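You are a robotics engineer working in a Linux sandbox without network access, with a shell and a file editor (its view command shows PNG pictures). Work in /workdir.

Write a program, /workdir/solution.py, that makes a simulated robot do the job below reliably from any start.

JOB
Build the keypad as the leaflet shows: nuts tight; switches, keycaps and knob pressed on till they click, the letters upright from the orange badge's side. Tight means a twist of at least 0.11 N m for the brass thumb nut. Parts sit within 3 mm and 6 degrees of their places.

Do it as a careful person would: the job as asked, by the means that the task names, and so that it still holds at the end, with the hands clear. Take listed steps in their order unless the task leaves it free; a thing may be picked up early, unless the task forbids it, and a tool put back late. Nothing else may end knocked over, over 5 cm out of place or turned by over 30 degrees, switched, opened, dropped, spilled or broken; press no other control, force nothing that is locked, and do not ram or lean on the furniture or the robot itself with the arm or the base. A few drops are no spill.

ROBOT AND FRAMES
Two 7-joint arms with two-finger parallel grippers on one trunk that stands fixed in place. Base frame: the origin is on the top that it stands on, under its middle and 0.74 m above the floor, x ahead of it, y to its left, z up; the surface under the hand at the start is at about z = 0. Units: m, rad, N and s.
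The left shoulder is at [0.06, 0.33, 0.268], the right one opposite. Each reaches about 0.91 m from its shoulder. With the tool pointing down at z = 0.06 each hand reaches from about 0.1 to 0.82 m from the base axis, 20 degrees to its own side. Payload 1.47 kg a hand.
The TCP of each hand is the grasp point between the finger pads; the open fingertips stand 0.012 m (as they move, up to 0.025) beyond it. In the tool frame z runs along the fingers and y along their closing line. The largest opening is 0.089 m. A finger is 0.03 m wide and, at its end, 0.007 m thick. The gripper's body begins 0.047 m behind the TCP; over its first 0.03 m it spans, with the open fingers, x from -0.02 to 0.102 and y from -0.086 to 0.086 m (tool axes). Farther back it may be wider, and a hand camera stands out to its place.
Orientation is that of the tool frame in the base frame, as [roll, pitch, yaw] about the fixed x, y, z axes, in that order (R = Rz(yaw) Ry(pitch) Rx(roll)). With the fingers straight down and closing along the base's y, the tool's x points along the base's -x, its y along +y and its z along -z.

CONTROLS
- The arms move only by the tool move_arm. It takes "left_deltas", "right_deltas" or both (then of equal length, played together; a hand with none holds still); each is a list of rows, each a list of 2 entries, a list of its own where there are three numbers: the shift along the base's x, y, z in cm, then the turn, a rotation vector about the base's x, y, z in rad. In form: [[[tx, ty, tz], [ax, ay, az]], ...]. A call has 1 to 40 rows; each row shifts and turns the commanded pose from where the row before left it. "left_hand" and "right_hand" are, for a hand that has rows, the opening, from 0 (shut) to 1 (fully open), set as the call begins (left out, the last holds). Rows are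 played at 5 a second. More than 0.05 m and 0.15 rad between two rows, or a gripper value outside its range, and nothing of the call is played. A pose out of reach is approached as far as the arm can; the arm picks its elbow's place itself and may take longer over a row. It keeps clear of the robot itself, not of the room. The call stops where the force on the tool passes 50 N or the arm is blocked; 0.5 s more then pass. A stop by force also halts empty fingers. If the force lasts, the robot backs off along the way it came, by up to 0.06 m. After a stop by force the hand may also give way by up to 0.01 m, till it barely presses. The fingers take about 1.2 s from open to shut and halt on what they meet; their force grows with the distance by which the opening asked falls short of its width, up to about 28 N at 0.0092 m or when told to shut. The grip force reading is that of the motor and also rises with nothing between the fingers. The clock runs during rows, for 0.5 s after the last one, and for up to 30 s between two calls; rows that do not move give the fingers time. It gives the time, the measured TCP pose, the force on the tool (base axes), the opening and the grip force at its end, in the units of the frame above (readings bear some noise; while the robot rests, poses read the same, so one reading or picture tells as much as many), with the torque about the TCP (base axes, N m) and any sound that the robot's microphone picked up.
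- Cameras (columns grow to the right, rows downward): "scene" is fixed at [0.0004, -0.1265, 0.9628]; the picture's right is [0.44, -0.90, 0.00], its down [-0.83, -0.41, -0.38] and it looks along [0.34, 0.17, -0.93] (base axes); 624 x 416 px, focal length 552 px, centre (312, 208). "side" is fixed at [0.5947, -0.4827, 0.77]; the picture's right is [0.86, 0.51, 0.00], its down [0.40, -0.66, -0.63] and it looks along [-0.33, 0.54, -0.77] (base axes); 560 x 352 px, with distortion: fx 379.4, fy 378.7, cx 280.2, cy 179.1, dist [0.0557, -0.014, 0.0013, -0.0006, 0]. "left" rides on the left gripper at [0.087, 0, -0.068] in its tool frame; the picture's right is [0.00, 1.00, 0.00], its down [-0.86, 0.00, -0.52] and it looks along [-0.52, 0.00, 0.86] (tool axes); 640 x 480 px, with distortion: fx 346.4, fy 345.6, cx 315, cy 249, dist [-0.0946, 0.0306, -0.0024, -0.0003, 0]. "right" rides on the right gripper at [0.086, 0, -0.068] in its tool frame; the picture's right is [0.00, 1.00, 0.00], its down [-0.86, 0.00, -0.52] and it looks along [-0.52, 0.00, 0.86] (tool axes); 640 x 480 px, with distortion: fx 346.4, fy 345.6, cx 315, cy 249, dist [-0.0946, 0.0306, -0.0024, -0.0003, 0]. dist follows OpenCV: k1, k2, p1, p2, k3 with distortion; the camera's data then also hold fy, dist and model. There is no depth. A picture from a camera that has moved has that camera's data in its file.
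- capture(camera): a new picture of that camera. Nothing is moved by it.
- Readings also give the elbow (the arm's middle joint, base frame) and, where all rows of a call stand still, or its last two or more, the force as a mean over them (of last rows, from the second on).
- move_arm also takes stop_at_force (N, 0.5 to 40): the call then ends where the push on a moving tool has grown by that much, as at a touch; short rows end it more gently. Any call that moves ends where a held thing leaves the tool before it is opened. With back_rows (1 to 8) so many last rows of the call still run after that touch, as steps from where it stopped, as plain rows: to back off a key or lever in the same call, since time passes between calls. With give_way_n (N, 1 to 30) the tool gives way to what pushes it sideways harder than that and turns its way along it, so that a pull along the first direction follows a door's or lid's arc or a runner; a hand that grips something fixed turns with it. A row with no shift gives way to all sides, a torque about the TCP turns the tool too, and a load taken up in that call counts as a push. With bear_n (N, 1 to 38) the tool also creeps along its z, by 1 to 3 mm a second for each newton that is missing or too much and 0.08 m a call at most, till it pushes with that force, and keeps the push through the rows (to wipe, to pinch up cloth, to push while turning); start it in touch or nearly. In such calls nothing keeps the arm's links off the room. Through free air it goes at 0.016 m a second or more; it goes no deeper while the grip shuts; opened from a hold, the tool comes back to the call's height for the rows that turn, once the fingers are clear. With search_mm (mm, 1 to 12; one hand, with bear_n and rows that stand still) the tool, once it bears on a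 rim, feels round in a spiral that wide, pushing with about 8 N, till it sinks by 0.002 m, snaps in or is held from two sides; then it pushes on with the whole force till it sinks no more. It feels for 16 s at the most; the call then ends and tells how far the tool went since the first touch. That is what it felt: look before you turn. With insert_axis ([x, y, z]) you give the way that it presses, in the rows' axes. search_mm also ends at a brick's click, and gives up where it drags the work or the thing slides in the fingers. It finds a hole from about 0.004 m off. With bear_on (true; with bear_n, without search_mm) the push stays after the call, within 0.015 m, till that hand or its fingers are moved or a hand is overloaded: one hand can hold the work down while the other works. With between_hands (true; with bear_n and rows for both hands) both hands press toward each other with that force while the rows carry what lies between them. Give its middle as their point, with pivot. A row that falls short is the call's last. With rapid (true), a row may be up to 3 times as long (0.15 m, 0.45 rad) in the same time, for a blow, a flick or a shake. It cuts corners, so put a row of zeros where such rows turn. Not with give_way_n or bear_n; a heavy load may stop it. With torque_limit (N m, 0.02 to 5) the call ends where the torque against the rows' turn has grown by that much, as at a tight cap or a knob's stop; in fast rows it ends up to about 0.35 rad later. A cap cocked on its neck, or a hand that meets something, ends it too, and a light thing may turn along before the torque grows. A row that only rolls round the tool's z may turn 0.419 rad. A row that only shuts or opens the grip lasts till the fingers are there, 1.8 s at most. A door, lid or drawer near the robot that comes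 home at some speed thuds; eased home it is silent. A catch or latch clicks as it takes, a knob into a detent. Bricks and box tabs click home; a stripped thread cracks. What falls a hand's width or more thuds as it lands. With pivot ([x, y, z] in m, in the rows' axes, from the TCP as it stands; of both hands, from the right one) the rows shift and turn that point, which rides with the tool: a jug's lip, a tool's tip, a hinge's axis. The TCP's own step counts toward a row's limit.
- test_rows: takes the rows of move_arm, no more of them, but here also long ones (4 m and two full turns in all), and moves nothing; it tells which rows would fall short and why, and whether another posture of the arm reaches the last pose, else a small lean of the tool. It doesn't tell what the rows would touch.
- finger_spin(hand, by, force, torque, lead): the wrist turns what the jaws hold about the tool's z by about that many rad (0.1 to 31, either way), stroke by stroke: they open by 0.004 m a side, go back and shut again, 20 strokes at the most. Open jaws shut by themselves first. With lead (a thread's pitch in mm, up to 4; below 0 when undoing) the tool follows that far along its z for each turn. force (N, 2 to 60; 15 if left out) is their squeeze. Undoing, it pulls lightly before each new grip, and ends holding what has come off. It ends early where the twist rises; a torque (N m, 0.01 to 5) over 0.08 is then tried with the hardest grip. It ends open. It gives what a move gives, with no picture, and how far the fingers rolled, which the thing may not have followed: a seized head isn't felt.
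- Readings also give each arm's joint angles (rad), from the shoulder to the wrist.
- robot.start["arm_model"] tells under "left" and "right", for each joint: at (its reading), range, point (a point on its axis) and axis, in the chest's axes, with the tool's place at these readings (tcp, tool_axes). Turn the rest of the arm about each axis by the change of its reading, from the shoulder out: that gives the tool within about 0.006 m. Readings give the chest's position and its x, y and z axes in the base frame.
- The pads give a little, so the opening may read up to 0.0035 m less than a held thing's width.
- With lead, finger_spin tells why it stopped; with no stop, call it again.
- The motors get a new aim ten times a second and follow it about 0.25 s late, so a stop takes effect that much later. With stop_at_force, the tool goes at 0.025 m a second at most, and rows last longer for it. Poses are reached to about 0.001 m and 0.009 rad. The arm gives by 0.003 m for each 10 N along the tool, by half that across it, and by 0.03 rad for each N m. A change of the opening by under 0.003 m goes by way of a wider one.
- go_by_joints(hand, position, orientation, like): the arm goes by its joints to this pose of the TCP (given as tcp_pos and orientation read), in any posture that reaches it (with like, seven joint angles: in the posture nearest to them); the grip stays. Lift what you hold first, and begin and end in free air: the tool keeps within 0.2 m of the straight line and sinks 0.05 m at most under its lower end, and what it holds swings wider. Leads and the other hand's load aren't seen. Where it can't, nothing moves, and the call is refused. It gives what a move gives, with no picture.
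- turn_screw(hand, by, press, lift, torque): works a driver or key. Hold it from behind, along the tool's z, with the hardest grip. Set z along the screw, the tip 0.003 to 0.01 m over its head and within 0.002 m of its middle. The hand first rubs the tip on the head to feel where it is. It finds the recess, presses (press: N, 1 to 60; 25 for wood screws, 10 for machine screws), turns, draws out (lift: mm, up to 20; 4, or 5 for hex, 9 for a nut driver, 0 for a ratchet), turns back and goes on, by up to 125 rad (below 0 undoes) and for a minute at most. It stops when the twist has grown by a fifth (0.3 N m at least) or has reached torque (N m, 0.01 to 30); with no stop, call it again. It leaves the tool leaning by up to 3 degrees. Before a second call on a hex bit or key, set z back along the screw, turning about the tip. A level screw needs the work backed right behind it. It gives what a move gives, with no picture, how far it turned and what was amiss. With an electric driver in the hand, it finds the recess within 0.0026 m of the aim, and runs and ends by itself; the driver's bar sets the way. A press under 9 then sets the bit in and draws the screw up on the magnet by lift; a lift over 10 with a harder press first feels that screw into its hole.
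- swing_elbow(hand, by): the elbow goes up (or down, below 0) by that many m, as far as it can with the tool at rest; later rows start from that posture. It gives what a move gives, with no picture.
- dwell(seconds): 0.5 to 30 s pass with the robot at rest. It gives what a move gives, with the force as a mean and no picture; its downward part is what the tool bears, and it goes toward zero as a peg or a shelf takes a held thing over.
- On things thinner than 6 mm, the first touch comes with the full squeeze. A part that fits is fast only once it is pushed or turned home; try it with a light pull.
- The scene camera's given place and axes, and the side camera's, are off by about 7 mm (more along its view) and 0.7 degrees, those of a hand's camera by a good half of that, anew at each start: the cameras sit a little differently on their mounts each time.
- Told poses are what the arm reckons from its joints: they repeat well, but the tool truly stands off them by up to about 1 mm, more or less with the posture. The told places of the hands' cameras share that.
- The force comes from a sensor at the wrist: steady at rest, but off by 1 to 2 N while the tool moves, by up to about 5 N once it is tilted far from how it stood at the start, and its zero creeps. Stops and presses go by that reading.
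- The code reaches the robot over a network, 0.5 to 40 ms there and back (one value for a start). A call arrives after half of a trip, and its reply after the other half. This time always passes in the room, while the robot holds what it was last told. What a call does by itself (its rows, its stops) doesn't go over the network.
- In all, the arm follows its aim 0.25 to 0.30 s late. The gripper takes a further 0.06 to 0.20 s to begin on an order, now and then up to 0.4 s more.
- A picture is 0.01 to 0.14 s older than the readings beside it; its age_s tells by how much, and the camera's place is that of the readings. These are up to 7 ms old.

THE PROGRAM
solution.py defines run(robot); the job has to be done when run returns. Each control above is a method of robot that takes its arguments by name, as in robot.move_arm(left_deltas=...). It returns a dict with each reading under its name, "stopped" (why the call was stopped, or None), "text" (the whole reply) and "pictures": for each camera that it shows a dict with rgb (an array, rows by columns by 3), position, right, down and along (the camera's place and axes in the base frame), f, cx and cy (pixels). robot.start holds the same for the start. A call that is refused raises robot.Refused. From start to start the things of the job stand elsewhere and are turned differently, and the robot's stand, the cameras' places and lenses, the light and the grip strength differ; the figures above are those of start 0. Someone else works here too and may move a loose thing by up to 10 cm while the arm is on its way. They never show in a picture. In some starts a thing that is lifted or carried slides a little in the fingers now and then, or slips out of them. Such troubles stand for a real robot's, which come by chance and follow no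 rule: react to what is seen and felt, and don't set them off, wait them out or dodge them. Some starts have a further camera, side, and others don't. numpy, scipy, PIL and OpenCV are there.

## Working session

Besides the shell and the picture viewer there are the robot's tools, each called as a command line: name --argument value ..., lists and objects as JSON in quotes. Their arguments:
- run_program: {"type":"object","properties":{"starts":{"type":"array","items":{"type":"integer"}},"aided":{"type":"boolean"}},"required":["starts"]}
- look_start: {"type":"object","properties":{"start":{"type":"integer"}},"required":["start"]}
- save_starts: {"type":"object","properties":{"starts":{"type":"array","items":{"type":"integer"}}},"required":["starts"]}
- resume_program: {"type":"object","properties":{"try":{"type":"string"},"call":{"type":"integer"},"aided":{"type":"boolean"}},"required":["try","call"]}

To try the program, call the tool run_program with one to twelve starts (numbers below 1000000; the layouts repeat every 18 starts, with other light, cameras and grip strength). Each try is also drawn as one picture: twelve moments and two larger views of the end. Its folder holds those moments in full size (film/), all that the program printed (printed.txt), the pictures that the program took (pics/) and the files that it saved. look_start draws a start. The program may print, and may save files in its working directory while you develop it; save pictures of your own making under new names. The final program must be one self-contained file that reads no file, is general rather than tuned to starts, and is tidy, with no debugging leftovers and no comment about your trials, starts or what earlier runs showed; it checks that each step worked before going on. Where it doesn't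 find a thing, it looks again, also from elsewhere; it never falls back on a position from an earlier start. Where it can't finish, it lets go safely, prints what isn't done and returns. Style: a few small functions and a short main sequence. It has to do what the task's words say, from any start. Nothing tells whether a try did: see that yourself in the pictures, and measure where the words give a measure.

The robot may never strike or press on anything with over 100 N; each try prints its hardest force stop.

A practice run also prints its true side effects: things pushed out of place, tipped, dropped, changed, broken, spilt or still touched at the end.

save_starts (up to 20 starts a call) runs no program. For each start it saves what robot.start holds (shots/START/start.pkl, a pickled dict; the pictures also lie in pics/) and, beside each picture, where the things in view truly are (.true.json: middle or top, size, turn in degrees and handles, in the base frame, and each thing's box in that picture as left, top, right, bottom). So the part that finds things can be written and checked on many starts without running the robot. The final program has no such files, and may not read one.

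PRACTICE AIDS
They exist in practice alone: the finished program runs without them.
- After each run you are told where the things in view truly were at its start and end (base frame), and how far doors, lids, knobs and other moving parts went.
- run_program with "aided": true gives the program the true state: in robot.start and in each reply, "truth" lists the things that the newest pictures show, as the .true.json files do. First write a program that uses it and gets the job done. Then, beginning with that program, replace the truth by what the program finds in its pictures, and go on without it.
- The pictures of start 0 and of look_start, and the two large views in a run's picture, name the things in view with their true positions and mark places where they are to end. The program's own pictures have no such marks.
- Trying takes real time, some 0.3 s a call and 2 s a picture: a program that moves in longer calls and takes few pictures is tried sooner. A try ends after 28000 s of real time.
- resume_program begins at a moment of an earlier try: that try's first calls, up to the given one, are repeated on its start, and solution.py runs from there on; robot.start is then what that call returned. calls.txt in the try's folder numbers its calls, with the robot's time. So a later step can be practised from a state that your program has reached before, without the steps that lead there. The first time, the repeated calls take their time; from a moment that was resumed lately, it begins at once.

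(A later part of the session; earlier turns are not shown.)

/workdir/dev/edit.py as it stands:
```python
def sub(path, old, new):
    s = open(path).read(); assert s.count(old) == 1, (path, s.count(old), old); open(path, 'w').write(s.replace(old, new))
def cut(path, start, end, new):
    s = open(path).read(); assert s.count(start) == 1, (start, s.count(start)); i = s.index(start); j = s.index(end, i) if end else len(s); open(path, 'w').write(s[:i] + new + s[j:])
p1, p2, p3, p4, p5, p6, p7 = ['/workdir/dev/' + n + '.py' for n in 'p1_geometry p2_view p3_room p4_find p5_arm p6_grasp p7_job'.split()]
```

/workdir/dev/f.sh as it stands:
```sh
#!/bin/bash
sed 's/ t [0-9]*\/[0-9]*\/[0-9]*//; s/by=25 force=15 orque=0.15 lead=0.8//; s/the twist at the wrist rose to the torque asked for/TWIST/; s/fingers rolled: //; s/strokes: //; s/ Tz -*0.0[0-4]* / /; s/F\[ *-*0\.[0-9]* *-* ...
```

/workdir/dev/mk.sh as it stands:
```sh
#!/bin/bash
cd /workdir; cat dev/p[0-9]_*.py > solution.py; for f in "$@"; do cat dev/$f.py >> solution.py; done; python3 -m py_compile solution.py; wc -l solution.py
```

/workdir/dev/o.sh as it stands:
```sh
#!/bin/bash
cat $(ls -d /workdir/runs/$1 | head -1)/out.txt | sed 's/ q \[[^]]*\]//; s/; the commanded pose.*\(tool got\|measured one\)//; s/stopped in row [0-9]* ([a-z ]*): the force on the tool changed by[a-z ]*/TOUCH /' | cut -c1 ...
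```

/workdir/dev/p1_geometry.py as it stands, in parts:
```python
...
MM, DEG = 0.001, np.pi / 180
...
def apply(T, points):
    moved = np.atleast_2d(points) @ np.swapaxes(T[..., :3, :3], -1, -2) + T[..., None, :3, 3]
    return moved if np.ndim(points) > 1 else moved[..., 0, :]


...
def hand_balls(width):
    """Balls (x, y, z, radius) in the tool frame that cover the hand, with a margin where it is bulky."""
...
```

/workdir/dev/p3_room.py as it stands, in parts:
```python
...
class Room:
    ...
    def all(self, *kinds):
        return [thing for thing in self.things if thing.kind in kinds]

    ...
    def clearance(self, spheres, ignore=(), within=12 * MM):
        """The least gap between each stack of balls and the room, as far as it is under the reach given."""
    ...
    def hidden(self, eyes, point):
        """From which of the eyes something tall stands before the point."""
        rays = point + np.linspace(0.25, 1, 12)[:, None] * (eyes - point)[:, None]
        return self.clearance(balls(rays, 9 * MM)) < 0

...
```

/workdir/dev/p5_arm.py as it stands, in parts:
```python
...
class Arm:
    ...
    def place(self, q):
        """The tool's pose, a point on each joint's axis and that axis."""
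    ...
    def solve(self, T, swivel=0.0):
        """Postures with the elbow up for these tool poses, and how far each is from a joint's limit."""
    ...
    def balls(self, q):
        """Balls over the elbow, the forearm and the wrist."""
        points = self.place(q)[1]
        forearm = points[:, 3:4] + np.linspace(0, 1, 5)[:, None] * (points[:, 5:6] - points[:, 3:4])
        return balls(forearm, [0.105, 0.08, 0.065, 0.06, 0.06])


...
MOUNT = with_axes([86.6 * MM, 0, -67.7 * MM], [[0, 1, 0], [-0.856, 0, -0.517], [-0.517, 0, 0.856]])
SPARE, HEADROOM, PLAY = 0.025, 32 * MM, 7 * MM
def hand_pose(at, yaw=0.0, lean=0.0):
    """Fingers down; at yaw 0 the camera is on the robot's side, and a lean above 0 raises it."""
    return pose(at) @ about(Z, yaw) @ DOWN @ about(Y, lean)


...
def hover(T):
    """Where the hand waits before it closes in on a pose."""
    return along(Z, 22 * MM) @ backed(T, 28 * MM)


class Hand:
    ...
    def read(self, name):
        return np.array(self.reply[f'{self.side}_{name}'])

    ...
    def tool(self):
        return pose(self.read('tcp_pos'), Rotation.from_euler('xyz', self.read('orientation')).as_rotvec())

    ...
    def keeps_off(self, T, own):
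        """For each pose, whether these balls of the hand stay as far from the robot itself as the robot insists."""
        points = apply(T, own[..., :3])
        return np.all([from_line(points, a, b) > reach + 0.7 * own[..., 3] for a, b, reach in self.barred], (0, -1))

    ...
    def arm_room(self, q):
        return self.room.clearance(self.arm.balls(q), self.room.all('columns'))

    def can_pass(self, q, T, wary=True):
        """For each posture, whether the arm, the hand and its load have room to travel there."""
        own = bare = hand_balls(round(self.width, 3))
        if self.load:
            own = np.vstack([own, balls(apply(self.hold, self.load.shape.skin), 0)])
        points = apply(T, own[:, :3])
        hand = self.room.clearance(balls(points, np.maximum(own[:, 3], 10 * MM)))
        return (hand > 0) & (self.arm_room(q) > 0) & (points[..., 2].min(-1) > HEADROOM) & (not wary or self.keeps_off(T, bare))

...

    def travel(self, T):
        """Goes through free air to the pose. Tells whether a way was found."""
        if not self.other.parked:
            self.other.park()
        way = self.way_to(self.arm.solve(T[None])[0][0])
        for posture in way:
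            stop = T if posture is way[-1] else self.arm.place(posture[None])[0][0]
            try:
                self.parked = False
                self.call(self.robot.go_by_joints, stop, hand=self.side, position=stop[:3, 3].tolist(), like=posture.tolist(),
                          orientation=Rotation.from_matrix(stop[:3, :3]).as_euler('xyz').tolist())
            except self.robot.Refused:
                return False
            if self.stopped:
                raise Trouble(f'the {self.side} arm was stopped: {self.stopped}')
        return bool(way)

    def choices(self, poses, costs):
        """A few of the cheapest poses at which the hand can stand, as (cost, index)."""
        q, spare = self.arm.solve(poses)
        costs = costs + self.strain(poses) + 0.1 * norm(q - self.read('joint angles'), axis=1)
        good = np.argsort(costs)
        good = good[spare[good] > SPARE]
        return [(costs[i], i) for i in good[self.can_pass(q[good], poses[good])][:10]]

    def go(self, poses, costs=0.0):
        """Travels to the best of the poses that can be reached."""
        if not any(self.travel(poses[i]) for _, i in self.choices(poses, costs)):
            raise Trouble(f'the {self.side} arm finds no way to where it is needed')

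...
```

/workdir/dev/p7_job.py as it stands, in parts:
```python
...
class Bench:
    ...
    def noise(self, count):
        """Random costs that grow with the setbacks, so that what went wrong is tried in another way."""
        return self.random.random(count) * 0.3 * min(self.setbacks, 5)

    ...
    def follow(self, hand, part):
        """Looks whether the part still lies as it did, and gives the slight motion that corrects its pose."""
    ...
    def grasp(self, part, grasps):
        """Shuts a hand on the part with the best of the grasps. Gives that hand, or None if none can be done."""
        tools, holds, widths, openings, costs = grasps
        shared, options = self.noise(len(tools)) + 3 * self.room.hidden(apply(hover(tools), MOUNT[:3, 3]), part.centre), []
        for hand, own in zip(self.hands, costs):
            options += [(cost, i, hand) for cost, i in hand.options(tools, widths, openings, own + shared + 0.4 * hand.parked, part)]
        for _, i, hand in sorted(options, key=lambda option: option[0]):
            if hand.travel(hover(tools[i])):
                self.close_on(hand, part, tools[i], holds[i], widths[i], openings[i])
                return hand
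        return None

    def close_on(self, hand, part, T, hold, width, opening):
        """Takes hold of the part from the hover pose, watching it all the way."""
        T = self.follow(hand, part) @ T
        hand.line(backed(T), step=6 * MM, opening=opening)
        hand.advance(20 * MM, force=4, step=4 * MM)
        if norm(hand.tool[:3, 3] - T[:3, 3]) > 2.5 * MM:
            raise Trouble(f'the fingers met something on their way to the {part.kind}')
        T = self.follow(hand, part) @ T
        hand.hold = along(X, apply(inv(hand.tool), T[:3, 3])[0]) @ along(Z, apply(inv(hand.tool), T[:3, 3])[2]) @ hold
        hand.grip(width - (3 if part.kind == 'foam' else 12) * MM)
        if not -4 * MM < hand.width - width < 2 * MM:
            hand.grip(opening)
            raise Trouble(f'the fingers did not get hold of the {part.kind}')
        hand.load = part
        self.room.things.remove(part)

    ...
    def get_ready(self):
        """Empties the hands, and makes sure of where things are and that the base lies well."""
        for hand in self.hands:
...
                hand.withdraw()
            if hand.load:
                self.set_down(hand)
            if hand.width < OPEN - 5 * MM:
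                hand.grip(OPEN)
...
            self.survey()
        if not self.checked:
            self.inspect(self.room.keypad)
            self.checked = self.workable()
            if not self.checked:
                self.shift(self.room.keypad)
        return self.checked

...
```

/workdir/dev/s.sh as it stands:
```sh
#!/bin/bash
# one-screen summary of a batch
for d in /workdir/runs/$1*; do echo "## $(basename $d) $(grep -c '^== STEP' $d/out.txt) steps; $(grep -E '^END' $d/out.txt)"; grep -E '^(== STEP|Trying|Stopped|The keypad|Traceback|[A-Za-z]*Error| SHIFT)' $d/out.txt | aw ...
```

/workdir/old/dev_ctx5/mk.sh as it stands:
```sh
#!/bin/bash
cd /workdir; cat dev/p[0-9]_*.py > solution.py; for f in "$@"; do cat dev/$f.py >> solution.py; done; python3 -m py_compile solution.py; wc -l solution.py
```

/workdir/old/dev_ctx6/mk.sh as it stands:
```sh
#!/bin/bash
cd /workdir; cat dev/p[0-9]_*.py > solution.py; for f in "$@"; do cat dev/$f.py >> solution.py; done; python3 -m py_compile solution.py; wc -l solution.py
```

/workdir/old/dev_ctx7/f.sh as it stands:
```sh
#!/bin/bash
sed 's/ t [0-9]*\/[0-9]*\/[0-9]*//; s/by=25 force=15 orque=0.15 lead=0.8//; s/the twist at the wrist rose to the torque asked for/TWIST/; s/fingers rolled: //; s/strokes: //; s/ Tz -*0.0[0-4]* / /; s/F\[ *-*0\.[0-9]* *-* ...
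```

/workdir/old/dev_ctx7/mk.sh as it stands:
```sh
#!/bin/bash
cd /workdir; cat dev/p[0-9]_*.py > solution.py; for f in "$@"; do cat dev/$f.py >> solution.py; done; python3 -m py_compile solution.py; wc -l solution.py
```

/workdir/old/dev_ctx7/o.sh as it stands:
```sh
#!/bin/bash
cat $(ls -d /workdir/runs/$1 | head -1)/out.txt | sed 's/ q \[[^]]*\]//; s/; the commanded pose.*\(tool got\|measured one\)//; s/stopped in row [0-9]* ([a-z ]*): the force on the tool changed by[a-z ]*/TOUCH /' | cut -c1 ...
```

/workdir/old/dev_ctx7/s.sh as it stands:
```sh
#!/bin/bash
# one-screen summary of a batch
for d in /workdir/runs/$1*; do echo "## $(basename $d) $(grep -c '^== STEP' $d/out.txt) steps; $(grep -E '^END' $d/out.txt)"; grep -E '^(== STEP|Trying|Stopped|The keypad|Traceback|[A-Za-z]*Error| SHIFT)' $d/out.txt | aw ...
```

```bash
cd /workdir && python3 - <<'EOF'
exec(open('/workdir/dev/edit.py').read())
cut(p5, "    def can_pass(", "    def travel(", '''    def margins(self, q):
        """For each posture, the room to spare in travel: about the hand with its load, about the arm, and underneath."""
        own = hand_balls(round(self.width, 3))
        if self.load:
            own = np.vstack([own, balls(apply(self.hold, self.load.shape.skin), 0)])
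        points = apply(self.arm.place(q)[0], own[:, :3])
        hand = self.room.clearance(balls(points, np.maximum(own[:, 3], 10 * MM)))
        return np.c_[hand, self.arm_room(q), points[..., 2].min(-1) - HEADROOM]

    def way_to(self, goal):
        """The postures on the shortest way to the goal that keeps clear of the room and, if it can, of the robot."""
        start, own = self.read('joint angles'), hand_balls(round(self.width, 3))
        least = np.minimum(self.margins(start[None]) - MM, 0)
        home = self.arm.solve(hand_pose([[0.3, 0.17 * self.sign, 0.2]], np.pi))[0][0]
        middle = (start + goal) / 2
        detours = [[np.r_[(middle + share * (home - middle))[:6], roll]]
                   for share in (0.3, 1) for roll in (middle[6], start[6], goal[6])]
        for wary, way in product((True, False), [[], *detours, [np.r_[home[:6], start[6]], np.r_[home[:6], goal[6]]]]):
            q = np.vstack([np.linspace(a, b, int(np.abs(b - a).max() / 0.05) + 3) for a, b in zip([start, *way], [*way, goal])])
            q = q[np.minimum(np.abs(q - start).max(1), np.abs(q - goal).max(1)) > 0.05]
            if not len(q) or ((self.margins(q) > least).all() and (not wary or self.keeps_off(self.arm.place(q)[0], own).all())):
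                return [*way, goal]
        return []

''')
cut(p5, "        good = good[spare[good] > SPARE]\n", "    def go(", '''        good = good[((spare > SPARE) & self.keeps_off(poses, hand_balls(round(self.width, 3))))[good]]
        return [(costs[i], i) for i in good[(self.margins(q[good]) > 0).all(1)][:10]] if len(good) else []

''')
sub(p7, "if not hand.can_pass(hand.read('joint angles')[None], hand.tool[None], wary=False)[0]:", "if not hand.parked and hand.margins(hand.read('joint angles')[None]).min() < 0:")
sub(p7, """        shared, options = self.noise(len(tools)) + 3 * self.room.hidden(apply(hover(tools), MOUNT[:3, 3]), part.centre), []
""", """        hidden = sum(self.room.hidden(apply(T, MOUNT[:3, 3]), part.centre) for T in (tools, hover(tools)))
        shared, options = self.noise(len(tools)) + 3 * hidden, []
""")
sub(p7, """        T = self.follow(hand, part) @ T
        hand.hold =""", """        T = self.follow(hand, part) @ T
        hand.hold =""")
EOF
grep -n can_pass dev/p*.py; python3 tmp/x6.py 3 12 | cut -c1-150; dev/mk.sh spy hard
```

```text
3 nut [ 78. -22.] r309 s81 l:- r:- l:0.9/l45/n7 r:0.9/l45/n8 l:0.9/l45/n8 r:0.9/l45/n8 2.0s
3 switch [ 217. -306.] r159 s375 l:- r:- l:1.5/l-15/n8 r:0.9/l-15/n8 l:1.5/l-15/n8 r:0.9/l-15/n8 0.4s
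3 green [ 208. -261.] r163 s334 l:- r:- l:1.4/l-5/n8 r:1.0/l-15/n8 l:1.4/l-5/n8 r:1.0/l-15/n8 0.4s
3 white [ 143. -201.] r153 s247 l:- r:- l:1.1/l15/n8 r:0.9/l15/n8 l:1.1/l15/n8 r:0.9/l15/n8 0.4s
12 circuit [ 317. -300.] r259 s436 l:1.5/l-0/n3 r:- l:1.5/l-0/n8 r:1.6/l-15/n6 l:1.5/l-0/n8 r:1.6/l-15/n6 0.3s
12 nut [72.  9.] r321 s73 l:- r:- l:1.1/l55/n8 r:1.1/l55/n8 l:1.1/l55/n8 r:1.1/l55/n8 2.5s
12 switch [ 99. 214.] r122 s236 l:- r:- l:1.1/l-25/n8 r:1.5/l-25/n7 l:1.1/l-25/n7 r:1.5/l-25/n8 0.9s
12 switch [ 126. -163.] r180 s206 l:- r:- l:1.1/l5/n7 r:1.3/l15/n8 l:1.1/l5/n7 r:1.3/l15/n8 0.5s
12 blue [  70. -257.] r74 s266 l:- r:- l:- r:- l:- r:2.4/l-35/n3 3.8s
1543 solution.py
```

run_program --starts '[59,66,70]' --aided true

```text
start 59: the program ran to its end; ended at 188 s after 119 calls; force stops 0; side effects: none; picture: runs/027_start59/film.png
truly, at the start (base frame, m): keypad base middle [0.1, -0.155, 0.018], turned 113.0 degrees; foam strip middle [0.363, -0.03, 0.019], turned -90.0 degrees; keypad circuit board middle [0.291, -0.338, 0.018], turned 3.0 degrees; switch plate middle [0.285, 0.138, 0.02], turned 0.0 degrees; brass thumb nut middle [0.088, -0.024, 0.006], turned 95.0 degrees; brass thumb nut middle [0.262, -0.015, 0.014], turned -74.0 degrees; key switch middle [0.142, 0.052, 0.012], turned 137.0 degrees; key switch middle [0.281, 0.19, 0.008], turned 69.0 degrees; key switch middle [0.302, -0.194, 0.016], turned -106.0 degrees; key switch middle [0.102, 0.058, 0.008], turned 39.0 degrees; key switch middle [0.266, -0.052, 0.016], turned -59.0 degrees; red keycap middle [0.149, -0.451, 0.006], turned 23.0 degrees; green keycap middle [0.243, -0.09, 0.014], turned 43.0 degrees; yellow keycap middle [0.282, -0.371, 0.014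], turned -19.0 degrees; blue keycap middle [0.221, 0.001, 0.014], turned 159.0 degrees; white keycap middle [0.269, -0.141, 0.014], turned -149.0 degrees
truly, at the end (base frame, m): keypad base middle [0.429, 0.24, 0.014], turned 0.0 degrees; foam strip middle [0.363, -0.03, 0.019], turned -90.0 degrees; keypad circuit board middle [0.291, -0.338, 0.018], turned 3.0 degrees; switch plate middle [0.285, 0.138, 0.02], turned 0.0 degrees; brass thumb nut middle [0.231, 0.059, 0.014], turned 86.0 degrees; brass thumb nut middle [0.262, -0.015, 0.014], turned -74.0 degrees; key switch middle [0.142, 0.052, 0.012], turned 137.0 degrees; key switch middle [0.281, 0.19, 0.008], turned 69.0 degrees; key switch middle [0.302, -0.194, 0.016], turned -106.0 degrees; key switch middle [0.102, 0.058, 0.008], turned 39.0 degrees; key switch middle [0.266, -0.052, 0.016], turned -59.0 degrees; red keycap middle [0.29, 0.04, 0.014], turned 30.0 degrees; green keycap middle [0.243, -0.09, 0.014], turned 43.0 degrees; yellow keycap middle [0.282, -0.371, 0.014], turned -19.0 degrees; blue keycap middle [0.221, 0.001, 0.014], turned 159.0 degrees; white keycap middle [0.269, -0.141, 0.014], turned -149.0 degrees

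start 66: the program ran to its end; ended at 154 s after 101 calls; force stops 0; side effects: none; picture: runs/027_start66/film.png
truly, at the start (base frame, m): keypad base middle [0.265, 0.0, 0.022], turned -90.0 degrees; foam strip middle [0.363, 0.07, 0.019], turned -90.0 degrees; keypad circuit board middle [0.317, -0.299, 0.015], turned -166.0 degrees; switch plate middle [0.285, 0.238, 0.02], turned 0.0 degrees; brass thumb nut middle [0.072, 0.009, 0.006], turned 180.0 degrees; brass thumb nut middle [0.387, -0.083, 0.014], turned -103.0 degrees; key switch middle [0.113, -0.029, 0.008], turned 142.0 degrees; key switch middle [0.203, 0.011, 0.016], turned -61.0 degrees; key switch middle [0.099, 0.214, 0.008], turned 0.0 degrees; key switch middle [0.126, -0.162, 0.007], turned -81.0 degrees; key switch middle [0.311, -0.193, 0.016], turned 37.0 degrees; red keycap middle [0.212, -0.191, 0.014], turned -7.0 degrees; green keycap middle [0.118, 0.054, 0.006], turned -70.0 degrees; yellow keycap middle [0.292, -0.136, 0.014], turned 128.0 degrees; blue keycap middle [0.071, -0.257, 0.006], turned -113.0 degrees; white keycap middle [0.119, 0.102, 0.006], turned -98.0 degrees
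truly, at the end (base frame, m): keypad base middle [0.265, 0.0, 0.022], turned -90.0 degrees; foam strip middle [0.363, 0.07, 0.019], turned -90.0 degrees; keypad circuit board middle [0.317, -0.299, 0.015], turned -166.0 degrees; switch plate middle [0.285, 0.238, 0.02], turned 0.0 degrees; brass thumb nut middle [0.29, 0.151, 0.014], turned 166.0 degrees; brass thumb nut middle [0.387, -0.083, 0.014], turned -103.0 degrees; key switch middle [0.113, -0.029, 0.008], turned 142.0 degrees; key switch middle [0.203, 0.011, 0.016], turned -61.0 degrees; key switch middle [0.19, -0.041, 0.016], turned 0.0 degrees; key switch middle [0.126, -0.162, 0.007], turned -81.0 degrees; key switch middle [0.311, -0.193, 0.016], turned 37.0 degrees; red keycap middle [0.212, -0.191, 0.014], turned -7.0 degrees; green keycap middle [0.118, 0.054, 0.006], turned -70.0 degrees; yellow keycap middle [0.25, -0.219, 0.014], turned 109.0 degrees; blue keycap middle [0.35, -0.153, 0.014], turned -91.0 degrees; white keycap middle [0.119, 0.102, 0.006], turned -98.0 degrees

start 70: the program ran to its end; ended at 151 s after 103 calls; force stops 0; side effects: none; picture: runs/027_start70/film.png
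truly, at the start (base frame, m): keypad base middle [0.315, -0.05, 0.022], turned -90.0 degrees; foam strip middle [0.413, 0.02, 0.019], turned -90.0 degrees; keypad circuit board middle [0.413, -0.2, 0.027], turned -90.0 degrees; switch plate middle [0.335, 0.188, 0.02], turned 0.0 degrees; brass thumb nut middle [0.115, -0.012, 0.006], turned 108.0 degrees; brass thumb nut middle [0.22, 0.283, 0.006], turned -96.0 degrees; key switch middle [0.258, -0.009, 0.016], turned 19.0 degrees; key switch middle [0.122, -0.155, 0.008], turned -94.0 degrees; key switch middle [0.352, -0.297, 0.016], turned 163.0 degrees; key switch middle [0.368, -0.043, 0.016], turned 30.0 degrees; key switch middle [0.178, -0.326, 0.007], turned -48.0 degrees; red keycap middle [0.14, -0.236, 0.006], turned 66.0 degrees; green keycap middle [0.201, -0.183, 0.014], turned -54.0 degrees; yellow keycap middle [0.431, -0.366, 0.006], turned 72.0 degrees; blue keycap middle [0.187, -0.085, 0.006], turned 44.0 degrees; white keycap middle [0.241, -0.224, 0.014], turned -141.0 degrees
truly, at the end (base frame, m): keypad base middle [0.315, -0.05, 0.022], turned -90.0 degrees; foam strip middle [0.413, 0.02, 0.019], turned -90.0 degrees; keypad circuit board middle [0.413, -0.2, 0.027], turned -90.0 degrees; switch plate middle [0.335, 0.188, 0.02], turned 0.0 degrees; brass thumb nut middle [0.115, -0.012, 0.006], turned 108.0 degrees; brass thumb nut middle [0.25, -0.06, 0.014], turned -120.0 degrees; key switch middle [0.258, -0.009, 0.016], turned 19.0 degrees; key switch middle [0.122, -0.155, 0.008], turned -94.0 degrees; key switch middle [0.352, -0.297, 0.016], turned 163.0 degrees; key switch middle [0.368, -0.043, 0.016], turned 30.0 degrees; key switch middle [0.25, 0.06, 0.016], turned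 1.0 degrees; red keycap middle [0.301, 0.101, 0.014], turned 60.0 degrees; green keycap middle [0.201, -0.183, 0.014], turned -54.0 degrees; yellow keycap middle [0.431, -0.366, 0.006], turned 72.0 degrees; blue keycap middle [0.187, -0.085, 0.006], turned 44.0 degrees; white keycap middle [0.241, -0.224, 0.014], turned -141.0 degrees
```

```bash
cd /workdir && dev/s.sh 026 110; grep -c REFUSED runs/026_*/out.txt | tr '\n' ' '; dev/o.sh 026_start66 | dev/f.sh 200 | sed -n '/STEP blue/,/STEP/p' | head -50
```

```text
## 026*  steps; 
grep: /workdir/runs/026*/out.txt: No such file or directory
grep: /workdir/runs/026*/out.txt: No such file or directory
grep: /workdir/runs/026*/out.txt: No such file or directory
grep: runs/026_*/out.txt: No such file or directory
ls: cannot access '/workdir/runs/026_start66': No such file or directory
cat: /out.txt: No such file or directory
```

```bash
cd /workdir; ls; ls dev; wc -l dev/p*.py; cat dev/mk.sh; ls runs | tail -20
```

```text
__pycache__
dev
old
pics
runs
shots
solution.py
start0
tmp
e1.py
e2.py
edit.py
f.sh
fake.py
hard.py
lab.py
load.py
mk.sh
nonut.py
o.sh
p1_geometry.py
p2_view.py
p3_room.py
p4_find.py
p5_arm.py
p6_grasp.py
p7_job.py
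pv.py
s.sh
spy.py
t.py
t2.py
tri.py
  275 dev/p1_geometry.py
  192 dev/p2_view.py
   57 dev/p3_room.py
  199 dev/p4_find.py
  280 dev/p5_arm.py
  108 dev/p6_grasp.py
  334 dev/p7_job.py
   14 dev/pv.py
 1459 total
#!/bin/bash
cd /workdir; cat dev/p[0-9]_*.py > solution.py; for f in "$@"; do cat dev/$f.py >> solution.py; done; python3 -m py_compile solution.py; wc -l solution.py
020_start44
020_start46
020_start47
021_start12
022_start4
023_start4
024_start4
025_start55
025_start56
025_start57
025_start59
025_start62
025_start64
025_start66
025_start68
025_start70
025_start71
027_start59
027_start66
027_start70
```

```bash
cd /workdir; cat dev/p7_job.py
```

```text
# ------------------------------------------------------------------ fastening; 'gap' is the part's height over its seat

def lay_on(hand, gap):
    """Lowers a strip over the studs. Tells whether it went down."""
    hand.advance(gap() - release_height(hand.hold, hand.width), force=4, step=2 * MM)
    return gap() < release_height(hand.hold, hand.width) + 3.5 * MM


def tighten(hand):
    """Turns the nut on with the hardest grip. Tells whether it stands up to the twist."""
    zero, twists = hand.read('ft_torque')[2], [0]
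    hand.grip(0)
    while len(twists) < 7 and max(twists) < 0.16:
        hand.line(hand.aim @ about(Z, 0.1))
        twists.append(hand.read('ft_torque')[2] - zero)
    return max(twists) > 0.125


def screw_on(hand, gap):
    """Spins a nut down its stud and tightens it. Tells whether it is tight."""
    hand.advance(gap() + 1 * MM, force=4)
    if gap() > 8 * MM:
        return False
    for _ in range(6):
        hand.call(hand.robot.finger_spin, hand=hand.side, by=25, force=15, torque=0.15, lead=0.8)
        if 'twist' in hand.stopped and tighten(hand) and gap() < 3 * MM:
            return True
    hand.release()
    raise Trouble('the nut did not come tight')


def press_on(hand, gap):
    """Presses a switch, a keycap or the knob on. Tells whether it clicked."""
    hand.clicked = False
    hand.advance(gap() + 4 * MM, force=7)
    if not hand.clicked:
        hand.line(*[hand.aim] * 3, bear_n=12, search_mm=3)
    hand.advance(8 * MM, force=15, step=0.5 * MM)
    return hand.clicked


# ------------------------------------------------------------------ the job

# The leaflet's steps: the part, its place on the base, and the height of its underside over the base's.
STEPS = ([('foam', (0, 0), 11.7), ('circuit', (0, 0), 14.7), ('plate', (0, 0), 16.3)] + [('nut', at, 21.3) for at in STUDS]
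         + [('switch', at, 16.9) for at in KEYS] + [(cap, at, 29.3) for cap, at in zip(CAPS, KEYS)] + [('knob', SHAFT, 25.3)])

# Where the left hand stands to look over the table (x, y, yaw); the right hand mirrors it.
LOOKOUTS = [(0.3, 0.09, 0), (0.3, 0.3, 20 * DEG), (0.28, 0.36, np.pi), (0.23, 0.1, np.pi)]

# How far a fit may stray from what is known: of a thing that lies still, and of one that may slide in the fingers.
LYING, HELD = [2 * MM, 2 * MM, 0.15 * MM, 0.003, 0.003, 0.05], [0.15 * MM, 1 * MM, 2 * MM, 0.01, 0.02, 0.02]


def apart(shape, A, B):
    """How far two poses of a part are apart along its length, as a vector for each end."""
    ends = shape.middle + np.outer([-1, 1], X) * (shape.half[0] - shape.half[1])
    return apply(A, ends) - apply(B, ends)


class Bench:
    """The two hands at work, and what they know of the room."""

    def __init__(self, robot):
        self.room, self.random = Room(), np.random.default_rng(0)
        self.hands = left, right = [Hand(robot, side, self.room) for side in ('left', 'right')]
        left.other, right.other = right, left
        self.checked, self.setbacks = False, 0

    def noise(self, count):
        """Random costs that grow with the setbacks, so that what went wrong is tried in another way."""
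        return self.random.random(count) * 0.3 * min(self.setbacks, 5)

    def survey(self):
        """Looks over the whole table, each time from slightly other places after a setback."""
        views = []
        for hand in sorted(self.hands, key=lambda hand: hand.parked):
            for x, y, yaw in LOOKOUTS:
                shift = (self.noise(2) - self.noise(2)) * 0.04
                turn = np.array([0, -1, 1, -2, 2]) * 15 * DEG
                hand.go(hand_pose([x + shift[0], (y + shift[1]) * hand.sign, 0.27], yaw * hand.sign + turn), np.abs(turn) + self.noise(5))
                if hand.mount is MOUNT:
                    hand.calibrate()
                views.append(hand.look())
        map_table(views, self.room)
        self.room.surveyed, self.checked = True, False

    def look_at(self, point, distance, shun):
        """A close picture of the point, if possible from another side than the eyes to be shunned."""
        yaw, lean, ray, extra = grid(turns(12), np.array([0, -20, 20, 35]) * DEG, np.array([28, 42]) * DEG, [0, 0.015, 0.04, 0.1]).T
        sight = np.c_[-np.sin(ray), 0 * ray, np.cos(ray)] * (distance + extra)[:, None]
        poses = hand_pose(point, yaw, lean) @ pose(-sight - MOUNT[:3, 3])
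        eyes = apply(poses, MOUNT[:3, 3])
        rays = unit(eyes - point)
        costs = 12 * extra + np.abs(lean) + 3 * np.abs(np.arccos(rays[:, 2]) - 28 * DEG) + 9 * self.room.hidden(eyes, point)
        costs += self.noise(len(poses)) + sum(4 * np.maximum(0.8 - norm(rays - unit(eye - point), axis=1), 0) for eye in shun)
        options = [(cost, i, hand) for hand in self.hands for cost, i in hand.choices(poses, costs + 0.4 * hand.parked)]
        for _, i, hand in sorted(options, key=lambda option: option[0]):
            if hand.travel(poses[i]):
                return hand.look()
        raise Trouble('no hand finds a way to look there')

    def inspect(self, part):
        """Finds exactly how the part and its small neighbours lie, from two close pictures."""
        views = []
        for _ in range(2):
            views.append(self.look_at(part.centre, 0.2 if part.kind in LONG else 0.13, [view.eye for view in views]))
        near = [other for other in self.room.all(*SMALL) if other is not part and norm(other.centre - part.centre) < 50 * MM]
        for thing in [part, *near]:
            for view in views:
                view.explain(self.room.but(thing))
            T, share = locate(views, thing, [base for base in self.room.all('base') if base is not thing])
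            if share > 0.5:
                thing.pose = T
            elif thing is part:
                self.room.mistakes.append(Thing(part.kind, part.pose))
                self.room.surveyed = False
                raise Trouble(f'the {part.kind} is not where it was seen')

    def follow(self, hand, part):
        """Looks whether the part still lies as it did, and gives the slight motion that corrects its pose."""
        blockers = [base for base in self.room.all('base') if base is not part]
        slack = np.r_[np.abs(part.pose[:3, :3].T) @ LYING[:3], LYING[3:]]
        T, share = fit_edges([hand.look()], part.shape, part.pose, slack, blockers)
        if share < 0.35 or norm(apart(part.shape, T, part.pose), axis=1).max() > 3 * MM:
            raise Trouble(f'the {part.kind} no longer lies as it did')
        motion, part.pose = T @ inv(part.pose), T
        return motion

    def grasp(self, part, grasps):
        """Shuts a hand on the part with the best of the grasps. Gives that hand, or None if none can be done."""
        tools, holds, widths, openings, costs = grasps
        hidden = sum(self.room.hidden(apply(T, MOUNT[:3, 3]), part.centre) for T in (tools, hover(tools)))
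        shared, options = self.noise(len(tools)) + 3 * hidden, []
        for hand, own in zip(self.hands, costs):
            options += [(cost, i, hand) for cost, i in hand.options(tools, widths, openings, own + shared + 0.4 * hand.parked, part)]
        for _, i, hand in sorted(options, key=lambda option: option[0]):
            if hand.travel(hover(tools[i])):
                self.close_on(hand, part, tools[i], holds[i], widths[i], openings[i])
                return hand
        return None

    def close_on(self, hand, part, T, hold, width, opening):
        """Takes hold of the part from the hover pose, watching it all the way."""
        T = self.follow(hand, part) @ T
        hand.line(backed(T), step=6 * MM, opening=opening)
        hand.advance(20 * MM, force=4, step=4 * MM)
        if norm(hand.tool[:3, 3] - T[:3, 3]) > 2.5 * MM:
            raise Trouble(f'the fingers met something on their way to the {part.kind}')
        T = self.follow(hand, part) @ T
        hand.hold = along(X, apply(inv(hand.tool), T[:3, 3])[0]) @ along(Z, apply(inv(hand.tool), T[:3, 3])[2]) @ hold
        hand.grip(width - (3 if part.kind == 'foam' else 12) * MM)
        if not -4 * MM < hand.width - width < 2 * MM:
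            hand.grip(opening)
            raise Trouble(f'the fingers did not get hold of the {part.kind}')
        hand.load = part
        self.room.things.remove(part)

    def set_down(self, hand):
        """Sets the load down where there is room."""
        tools, costs = resting_places(hand)
        T = tools[hand.approach(tools, costs + self.noise(len(tools)))]
        hand.line(backed(T))
        hand.advance(22 * MM, force=3, step=2 * MM)
        if hand.tool[2, 3] > T[2, 3] + 7 * MM:
            raise Trouble(f'the {hand.load.kind} met something on its way down')
        hand.release()

    def seize(self, part):
        """Takes hold of the part in any way. Gives the hand, or None."""
        return self.grasp(part, shifting_grasps(self.hands, part, False)) or self.grasp(part, shifting_grasps(self.hands, part, True))

    def shift(self, part):
        """Moves the part to a free spot, more upright; or else a neighbour that keeps the fingers from it."""
        hand = self.seize(part)
        gaps = {other: part.shape.hull.distance(apply(inv(part.pose), [other.centre]), 1)[0]
                for other in self.room.all(*KIT) if other is not part and other.kind != 'base'}
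        for other in sorted(gaps, key=lambda other: gaps[other] + 0.02 * self.noise(1)[0]):
            if not hand and gaps[other] < 45 * MM:
                self.inspect(other)
                hand = self.seize(other)
        if not hand:
            raise Trouble(f'the {part.kind} cannot be taken hold of')
        hand.withdraw()
        self.set_down(hand)

    def workable(self):
        """Whether the base lies firm, and a hand can turn all round over each stud."""
        base, hold = self.room.keypad.pose, upright_holds('nut')[0][0]
        feet = apply(base, grid([-70, 70], [-20, 20], [0]) * MM)
        height = 45 if 'switch' in self.room.fitted else 30
        rounds = [base @ pose(np.r_[at, height] * MM) @ spins('nut') @ inv(hold) for at in STUDS]
        return ((np.abs(feet[:, 2] - self.room.ground(feet)) < 3.5 * MM).all()
                and all(any(np.isfinite(hand.crowding(tools, 19 * MM, 26 * MM)).sum() > 10 for hand in self.hands) for tools in rounds))

    def get_ready(self):
        """Empties the hands, and makes sure of where things are and that the base lies well."""
        for hand in self.hands:
            if not hand.parked and hand.margins(hand.read('joint angles')[None]).min() < 0:
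                hand.withdraw()
            if hand.load:
                self.set_down(hand)
            if hand.width < OPEN - 5 * MM:
                hand.grip(OPEN)
        if not self.room.surveyed or not self.room.all('base'):
            self.survey()
        if not self.checked:
            self.inspect(self.room.keypad)
            self.checked = self.workable()
            if not self.checked:
                self.shift(self.room.keypad)
        return self.checked

    def sight_keypad(self, views):
        """Corrects the keypad's pose, which may have crept a little, from pictures that show a stretch of it."""
        keypad = self.room.keypad
        fits = [(*fit_edges(views, keypad.shape, keypad.pose @ along(X, shift), LYING, radii=(9, 6, 4, 3, 2, 2)), shift)
                for shift in np.array([0, -4, 4]) * MM]
        T, share, _ = max(fits, key=lambda fit: fit[1] - 5 * abs(fit[2]))
        if share < 0.4 or norm(apart(keypad.shape, T, keypad.pose), axis=1).max() > 6 * MM:
            raise Trouble('the base no longer lies as it did')
        keypad.pose = T

    def bring(self, hand, seat):
        """Carries the load to just over its seat, by sight of both."""
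        part, keypad = hand.load, self.room.keypad
        seats = along(Z, release_height(hand.hold, hand.width)) @ seat @ spins(part.kind)
        seat = seats[hand.approach(keypad.pose @ seats @ inv(hand.hold), self.noise(len(seats)))]
        views, above = [], hand.aim
        for aside in (-50 * MM, 50 * MM) if part.kind in STRIPS else (0,):
            if aside:
                hand.line(along(keypad.pose[:3, 1], aside) @ above)
            view = hand.look()
            held, share = fit_edges([view], part.shape, hand.tool @ hand.hold, HELD, radii=(9, 6, 4, 3, 2, 2))
            view.fingers.append(Thing(part.kind, held))
            views.append(view)
        slip = inv(hand.tool @ hand.hold) @ held
        if share < 0.35 or norm(slip[:3, 3]) > 3 * MM or tilt(slip) > 4 * DEG:
            raise Trouble(f'the {part.kind} has slipped in the fingers')
        hand.hold = hand.hold @ slip
        self.sight_keypad(views)
        hand.line(hover(keypad.pose @ seat @ inv(hand.hold)))
        hand.settle(keypad.pose @ seat @ along(Z, (18 if part.kind in STRIPS else 10) * MM) @ inv(hand.hold), part.shape.half[0])

    def fasten(self, hand, seat):
        """Brings the load to its seat, makes it fast there and lets go."""
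        part, keypad = hand.load, self.room.keypad

        def place():
            return (inv(keypad.pose @ seat) @ hand.tool @ hand.hold)[:3, 3]
        method = lay_on if part.kind in STRIPS else screw_on if part.kind == 'nut' else press_on
        for attempt in range(3):
            if attempt or part.kind in STRIPS or norm(place()[:2]) > (5 if part.kind == 'nut' else 2) * MM:
                hand.withdraw()
                self.bring(hand, seat)
            if method(hand, lambda: place()[2]):
                hand.release()
                if method is press_on and not hand.clicked:
                    raise Trouble(f'the {part.kind} came loose again')
                return
        raise Trouble(f'the {part.kind} does not go into its place')

    def confirm(self, hand, strip, seat):
        """Looks whether the strip lies in its place."""
        keypad = self.room.keypad
        place = keypad.pose @ seat
        hand.grip(OPEN)
        strip.pose, share = fit_edges([hand.look()], strip.shape, place, [0.5 * MM, 0.5 * MM, 2 * MM, 0.02, 0.03, 0.03], [keypad])
        if share < 0.4 or norm(apart(strip.shape, strip.pose, place), axis=1).max() > 2 * MM:
            self.inspect(keypad)
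            self.inspect(strip)
            if norm(apart(strip.shape, strip.pose, keypad.pose @ seat), axis=1).max() > 2.5 * MM:
                raise Trouble(f'the {strip.kind} does not sit in its place')

    def work_on(self, kind, seat):
        """Fits a part of this kind, or first moves what has to be moved for that. Tells whether it is fitted."""
        keypad, parts = self.room.keypad, self.room.all(kind)
        if not parts:
            self.room.surveyed = False
            raise Trouble(f'no {kind} is to be seen')
        litter = [part for part in self.room.all(*SMALL) if part.kind != kind
                  and (np.abs(apply(inv(keypad.pose), part.centre)) < keypad.shape.half + 14 * MM)[:2].all()]
        part = min(litter or parts, key=lambda part: norm(part.centre - apply(keypad.pose, seat[:3, 3])) + 0.1 * self.noise(1)[0])
        self.inspect(part)
        fit = part.kind == kind and (kind in STRIPS or tilt(part.pose) < 8 * DEG)
        hand = fit and self.grasp(part, seating_grasps(self.hands, part, keypad.pose @ seat))
        if not hand:
            self.shift(part)
            return False
        self.fasten(hand, seat)
        if kind in STRIPS:
            self.confirm(hand, part, seat)
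        keypad.shape = keypad.shape.joined(part.shape, seat)
        self.room.things.remove(part)
        self.room.fitted.append(kind)
        self.checked = kind != 'nut'
        return True

    def install(self, kind, seat):
        """Keeps at one step of the leaflet till it is done."""
        self.setbacks = 0
        for _ in range(20):
            try:
                if self.get_ready() and self.work_on(kind, seat):
                    return
            except Trouble as trouble:
                print(f'Trying again: {trouble}.')
                self.setbacks, self.checked = self.setbacks + 1, False
        raise Trouble(f'the {kind} could not be fitted')

    def stand_clear(self):
        """Lets go of anything still held, on what lies under it, and parks the hands."""
        for hand in sorted(self.hands, key=lambda hand: hand.parked):
            if hand.load:
                hand.line(along(Z, -hand.aim[2, 3]) @ hand.aim, step=5 * MM, stop_at_force=3)
                hand.release()
            try:
                hand.park()
            except Trouble:
                hand.parked = True


def run(robot):
    bench = Bench(robot)
    bench.stand_clear()
    try:
        for kind, at, height in STEPS:
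            bench.install(kind, pose(np.r_[at, height] * MM))
        print('The keypad is built.')
    except Trouble as trouble:
        print(f'Stopped: {trouble}. Not done:', ', '.join(step[0] for step in STEPS[len(bench.room.fitted):]))
    bench.stand_clear()
```

```bash
cd /workdir; cat dev/s.sh dev/o.sh dev/f.sh; dev/s.sh 027 170 30; cat dev/spy.py
```

```text
#!/bin/bash
# one-screen summary of a batch
for d in /workdir/runs/$1*; do echo "## $(basename $d) $(grep -c '^== STEP' $d/out.txt) steps; $(grep -E '^END' $d/out.txt)"; grep -E '^(== STEP|Trying|Stopped|The keypad|Traceback|[A-Za-z]*Error| SHIFT)' $d/out.txt | awk '/^== STEP/{s=$3; next} /^ SHIFT/{print s": shift "$2; next} {sub(/Trying again: /,""); print s": "$0}' | uniq -c | sed 's/^ *1 //; s/^ *\([0-9]*\) /\1x /' | cut -c1-${2:-90} | head -${3:-14} | tr '\n' '|'; echo; done
#!/bin/bash
cat $(ls -d /workdir/runs/$1 | head -1)/out.txt | sed 's/ q \[[^]]*\]//; s/; the commanded pose.*\(tool got\|measured one\)//; s/stopped in row [0-9]* ([a-z ]*): the force on the tool changed by[a-z ]*/TOUCH /' | cut -c1-${2:-400}
#!/bin/bash
sed 's/ t [0-9]*\/[0-9]*\/[0-9]*//; s/by=25 force=15 orque=0.15 lead=0.8//; s/the twist at the wrist rose to the torque asked for/TWIST/; s/fingers rolled: //; s/strokes: //; s/ Tz -*0.0[0-4]* / /; s/F\[ *-*0\.[0-9]* *-*0\.[0-9]* *-*0\.[0-9]* *\]//; s/  */ /g; s/true tilt/tt/' | cut -c1-${1:-170}
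## 027_start59 3 steps; END calls 119 t 237 cpu 17 MB 234
red: shift red|base: shift base|2x base: the left hand finds no room where it is needed.|base: shift base|nut: shift nut|
## 027_start66 3 steps; END calls 101 t 197 cpu 19 MB 231
blue: shift blue|switch: shift switch|nut: shift nut|
## 027_start70 3 steps; END calls 103 t 187 cpu 13 MB 234
switch: shift switch|red: shift red|nut: shift nut|


import os, pickle, sys, time, traceback
LIMIT = 4200
np.set_printoptions(precision=1, suppress=True, linewidth=200)
KIND={'keypad base':'base','foam strip':'foam','keypad circuit board':'circuit','switch plate':'plate','brass thumb nut':'nut','key switch':'switch','volume knob':'knob',**{c+' keycap':c for c in CAPS}}
def ps(T): return f'{T[:3,3]*1e3} yaw {np.degrees(np.arctan2(T[1,0],T[0,0])):.1f} tilt {tilt(T)/DEG:.1f}'
class Spy:
    def __init__(s, robot):
        s.r, s.start, s.Refused, s.n, s.truth, s.t0 = robot, robot.start, robot.Refused, 0, [], time.time()
        sys.stdout = open('out.txt', 'w', buffering=1); s.file = open('log.pkl', 'wb'); s.pics = 0
    def __getattr__(s, name):
        def call(**kw):
            s.n += 1
            if time.time() - s.t0 > LIMIT or os.path.exists('/workdir/stop') or os.path.exists('stop'): raise SystemError('dev stop')
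            h = kw.get('hand') or kw.get('camera') or ('left' if 'left_deltas' in kw else 'right')
            brief = ' '.join(f'{k[-5:]}={round(v, 3) if isinstance(v, float) else v}' for k, v in kw.items() if k not in ('hand', 'camera', 'position', 'orientation', 'like') and 'deltas' not in k)
            try: r = getattr(s.r, name)(**kw)
            except s.Refused as e:
                print(f'    #{s.n} {name} {h[0]} REFUSED', np.array(kw.get('position', [0]))*1e3, np.array(kw.get('like',[0])).round(2).tolist(), str(e)[:150]); raise
            if r.get('truth'): s.truth = r['truth']
            if name == 'capture': s.last_pic = r['pictures'][h]; return r
            extra = [l[:110] for l in r['text'].split('\n') if not l.startswith(('left_', 'right_', 'chest', 'time', 'stopped', 'left joints', 'right joints'))]
            T = pose(r[h + '_tcp_pos'], Rotation.from_euler('xyz', r[h + '_orientation']).as_rotvec())
            print(f'    #{s.n} {name[:2]} {h[0]} {T[:3,3]*1e3} y{np.degrees(np.arctan2(T[1,1],T[0,1]))-90:.0f} l{np.degrees(np.arcsin(T[2,0])):.0f} {brief} F{np.array(r[h+"_force"])} Tz {r[h+"_ft_torque"][2]} w {r[h+"_width"]*1e3:.1f}',
                  f'q {np.array(r[h+"_joint angles"]).round(2).tolist()} t {r["time_s"]:.0f}/{time.time()-s.t0:.0f}/{time.process_time():.0f}', (r['stopped'] or '')[:75], extra or '')
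            return r
        return call
SPY = {}
def versus(kind, shape, T):
    c = apply(T, SHAPES[kind].middle); C = [t for t in SPY['r'].truth if KIND.get(t['name']) == kind]
    if not C: return ''
    t = min(C, key=lambda t: norm(t['centre'] - c))
    dy = (np.degrees(np.arctan2(T[1, 0], T[0, 0])) - t['yaw'] + 180) % 360 - 180
    dy = 0 if kind in ('nut', 'knob') else (dy + 45) % 90 - 45 if kind == 'switch' else dy
    return f'ERR {(c - t["centre"]) * 1e3} dy {dy:.1f} true tilt {t["tilt"]}'
def kind_of(shape): return next((k for k, v in SHAPES.items() if v is shape), 'base')
_look = Hand.look
def look(self):
    v = _look(self); s = self.robot; p = dict(s.last_pic); p['rgb'] = cv2.imencode('.png', p['rgb'])[1]; s.pics += 1; v.number = s.pics - 1
    pickle.dump(dict(pic=p, cam=self.side, tool=self.tool, mount=self.mount, width=self.width, truth=s.truth, call=s.n, tag=sys._getframe(1).f_code.co_name,
                     things=[(t.kind, t.pose) for t in self.room.things], fitted=list(self.room.fitted), load=self.load and (self.load.kind, self.hold)), s.file); s.file.flush()
    return v
Hand.look = look
_fit = fit_edges
def fit_edges(views, shape, T0, *a, **k):
    T, share = _fit(views, shape, T0, *a, **k); who = sys._getframe(1).f_code.co_name
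    if who in ('follow', 'bring', 'confirm'):
        d = inv(T0) @ T
        print(f'  {who} {kind_of(shape)} pic {views[-1].number} share {share:.2f} moved {d[:3,3]*1e3} {np.degrees(turn_between(np.eye(4), d))}', versus(kind_of(shape), shape, T))
    return T, share
_locate = locate
def locate(views, part, *a):
    T, share = _locate(views, part, *a)
    if sys._getframe(1).f_code.co_name == 'inspect':
        print(f'  inspect {part.kind} pic {views[-1].number} share {share:.2f} col {colour_score(views, part.shape, T[None], 250)[0]:.2f} {ps(T)}', versus(part.kind, part.shape, T))
    return T, share
def announce(cls, name, tell):
    f = getattr(cls, name)
    def g(self, *a, **k):
        print(tell(self, *a)); return f(self, *a, **k)
    setattr(cls, name, g)
announce(Bench, 'install', lambda b, kind, seat: f'== STEP {kind} call {SPY["r"].n} t {time.time()-SPY["r"].t0:.0f}')
announce(Bench, 'shift', lambda b, part: f' SHIFT {part.kind} {ps(part.pose)}')
announce(Bench, 'close_on', lambda b, hand, part, T, hold, w, o: f' GRASP {part.kind} {hand.side} hold {hold[:3,3]*1e3} w {w*1e3:.0f}')
_map = map_table
def map_table(views, room):
    _map(views, room); print(' SURVEY', ' '.join(f'{p.kind}({p.centre[0]*1e3:.0f},{p.centre[1]*1e3:.0f})' for p in room.all(*KIT)))
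def watch(f):
    def g(hand, gap):
        g0 = gap(); ok = f(hand, gap); print(f' FASTEN {f.__name__} gap {g0*1e3:.1f} -> {gap()*1e3:.1f} {ok}'); return ok
    return g
lay_on, press_on, screw_on = watch(lay_on), watch(press_on), watch(screw_on)
_run = run
def run(robot):
    SPY['r'] = Spy(robot)
    try: _run(SPY['r'])
    except Exception: traceback.print_exc(file=sys.stdout)
    import resource; print('END calls', SPY['r'].n, 't', round(time.time() - SPY['r'].t0), 'cpu', round(time.process_time()), 'MB', resource.getrusage(0).ru_maxrss // 1024)
```

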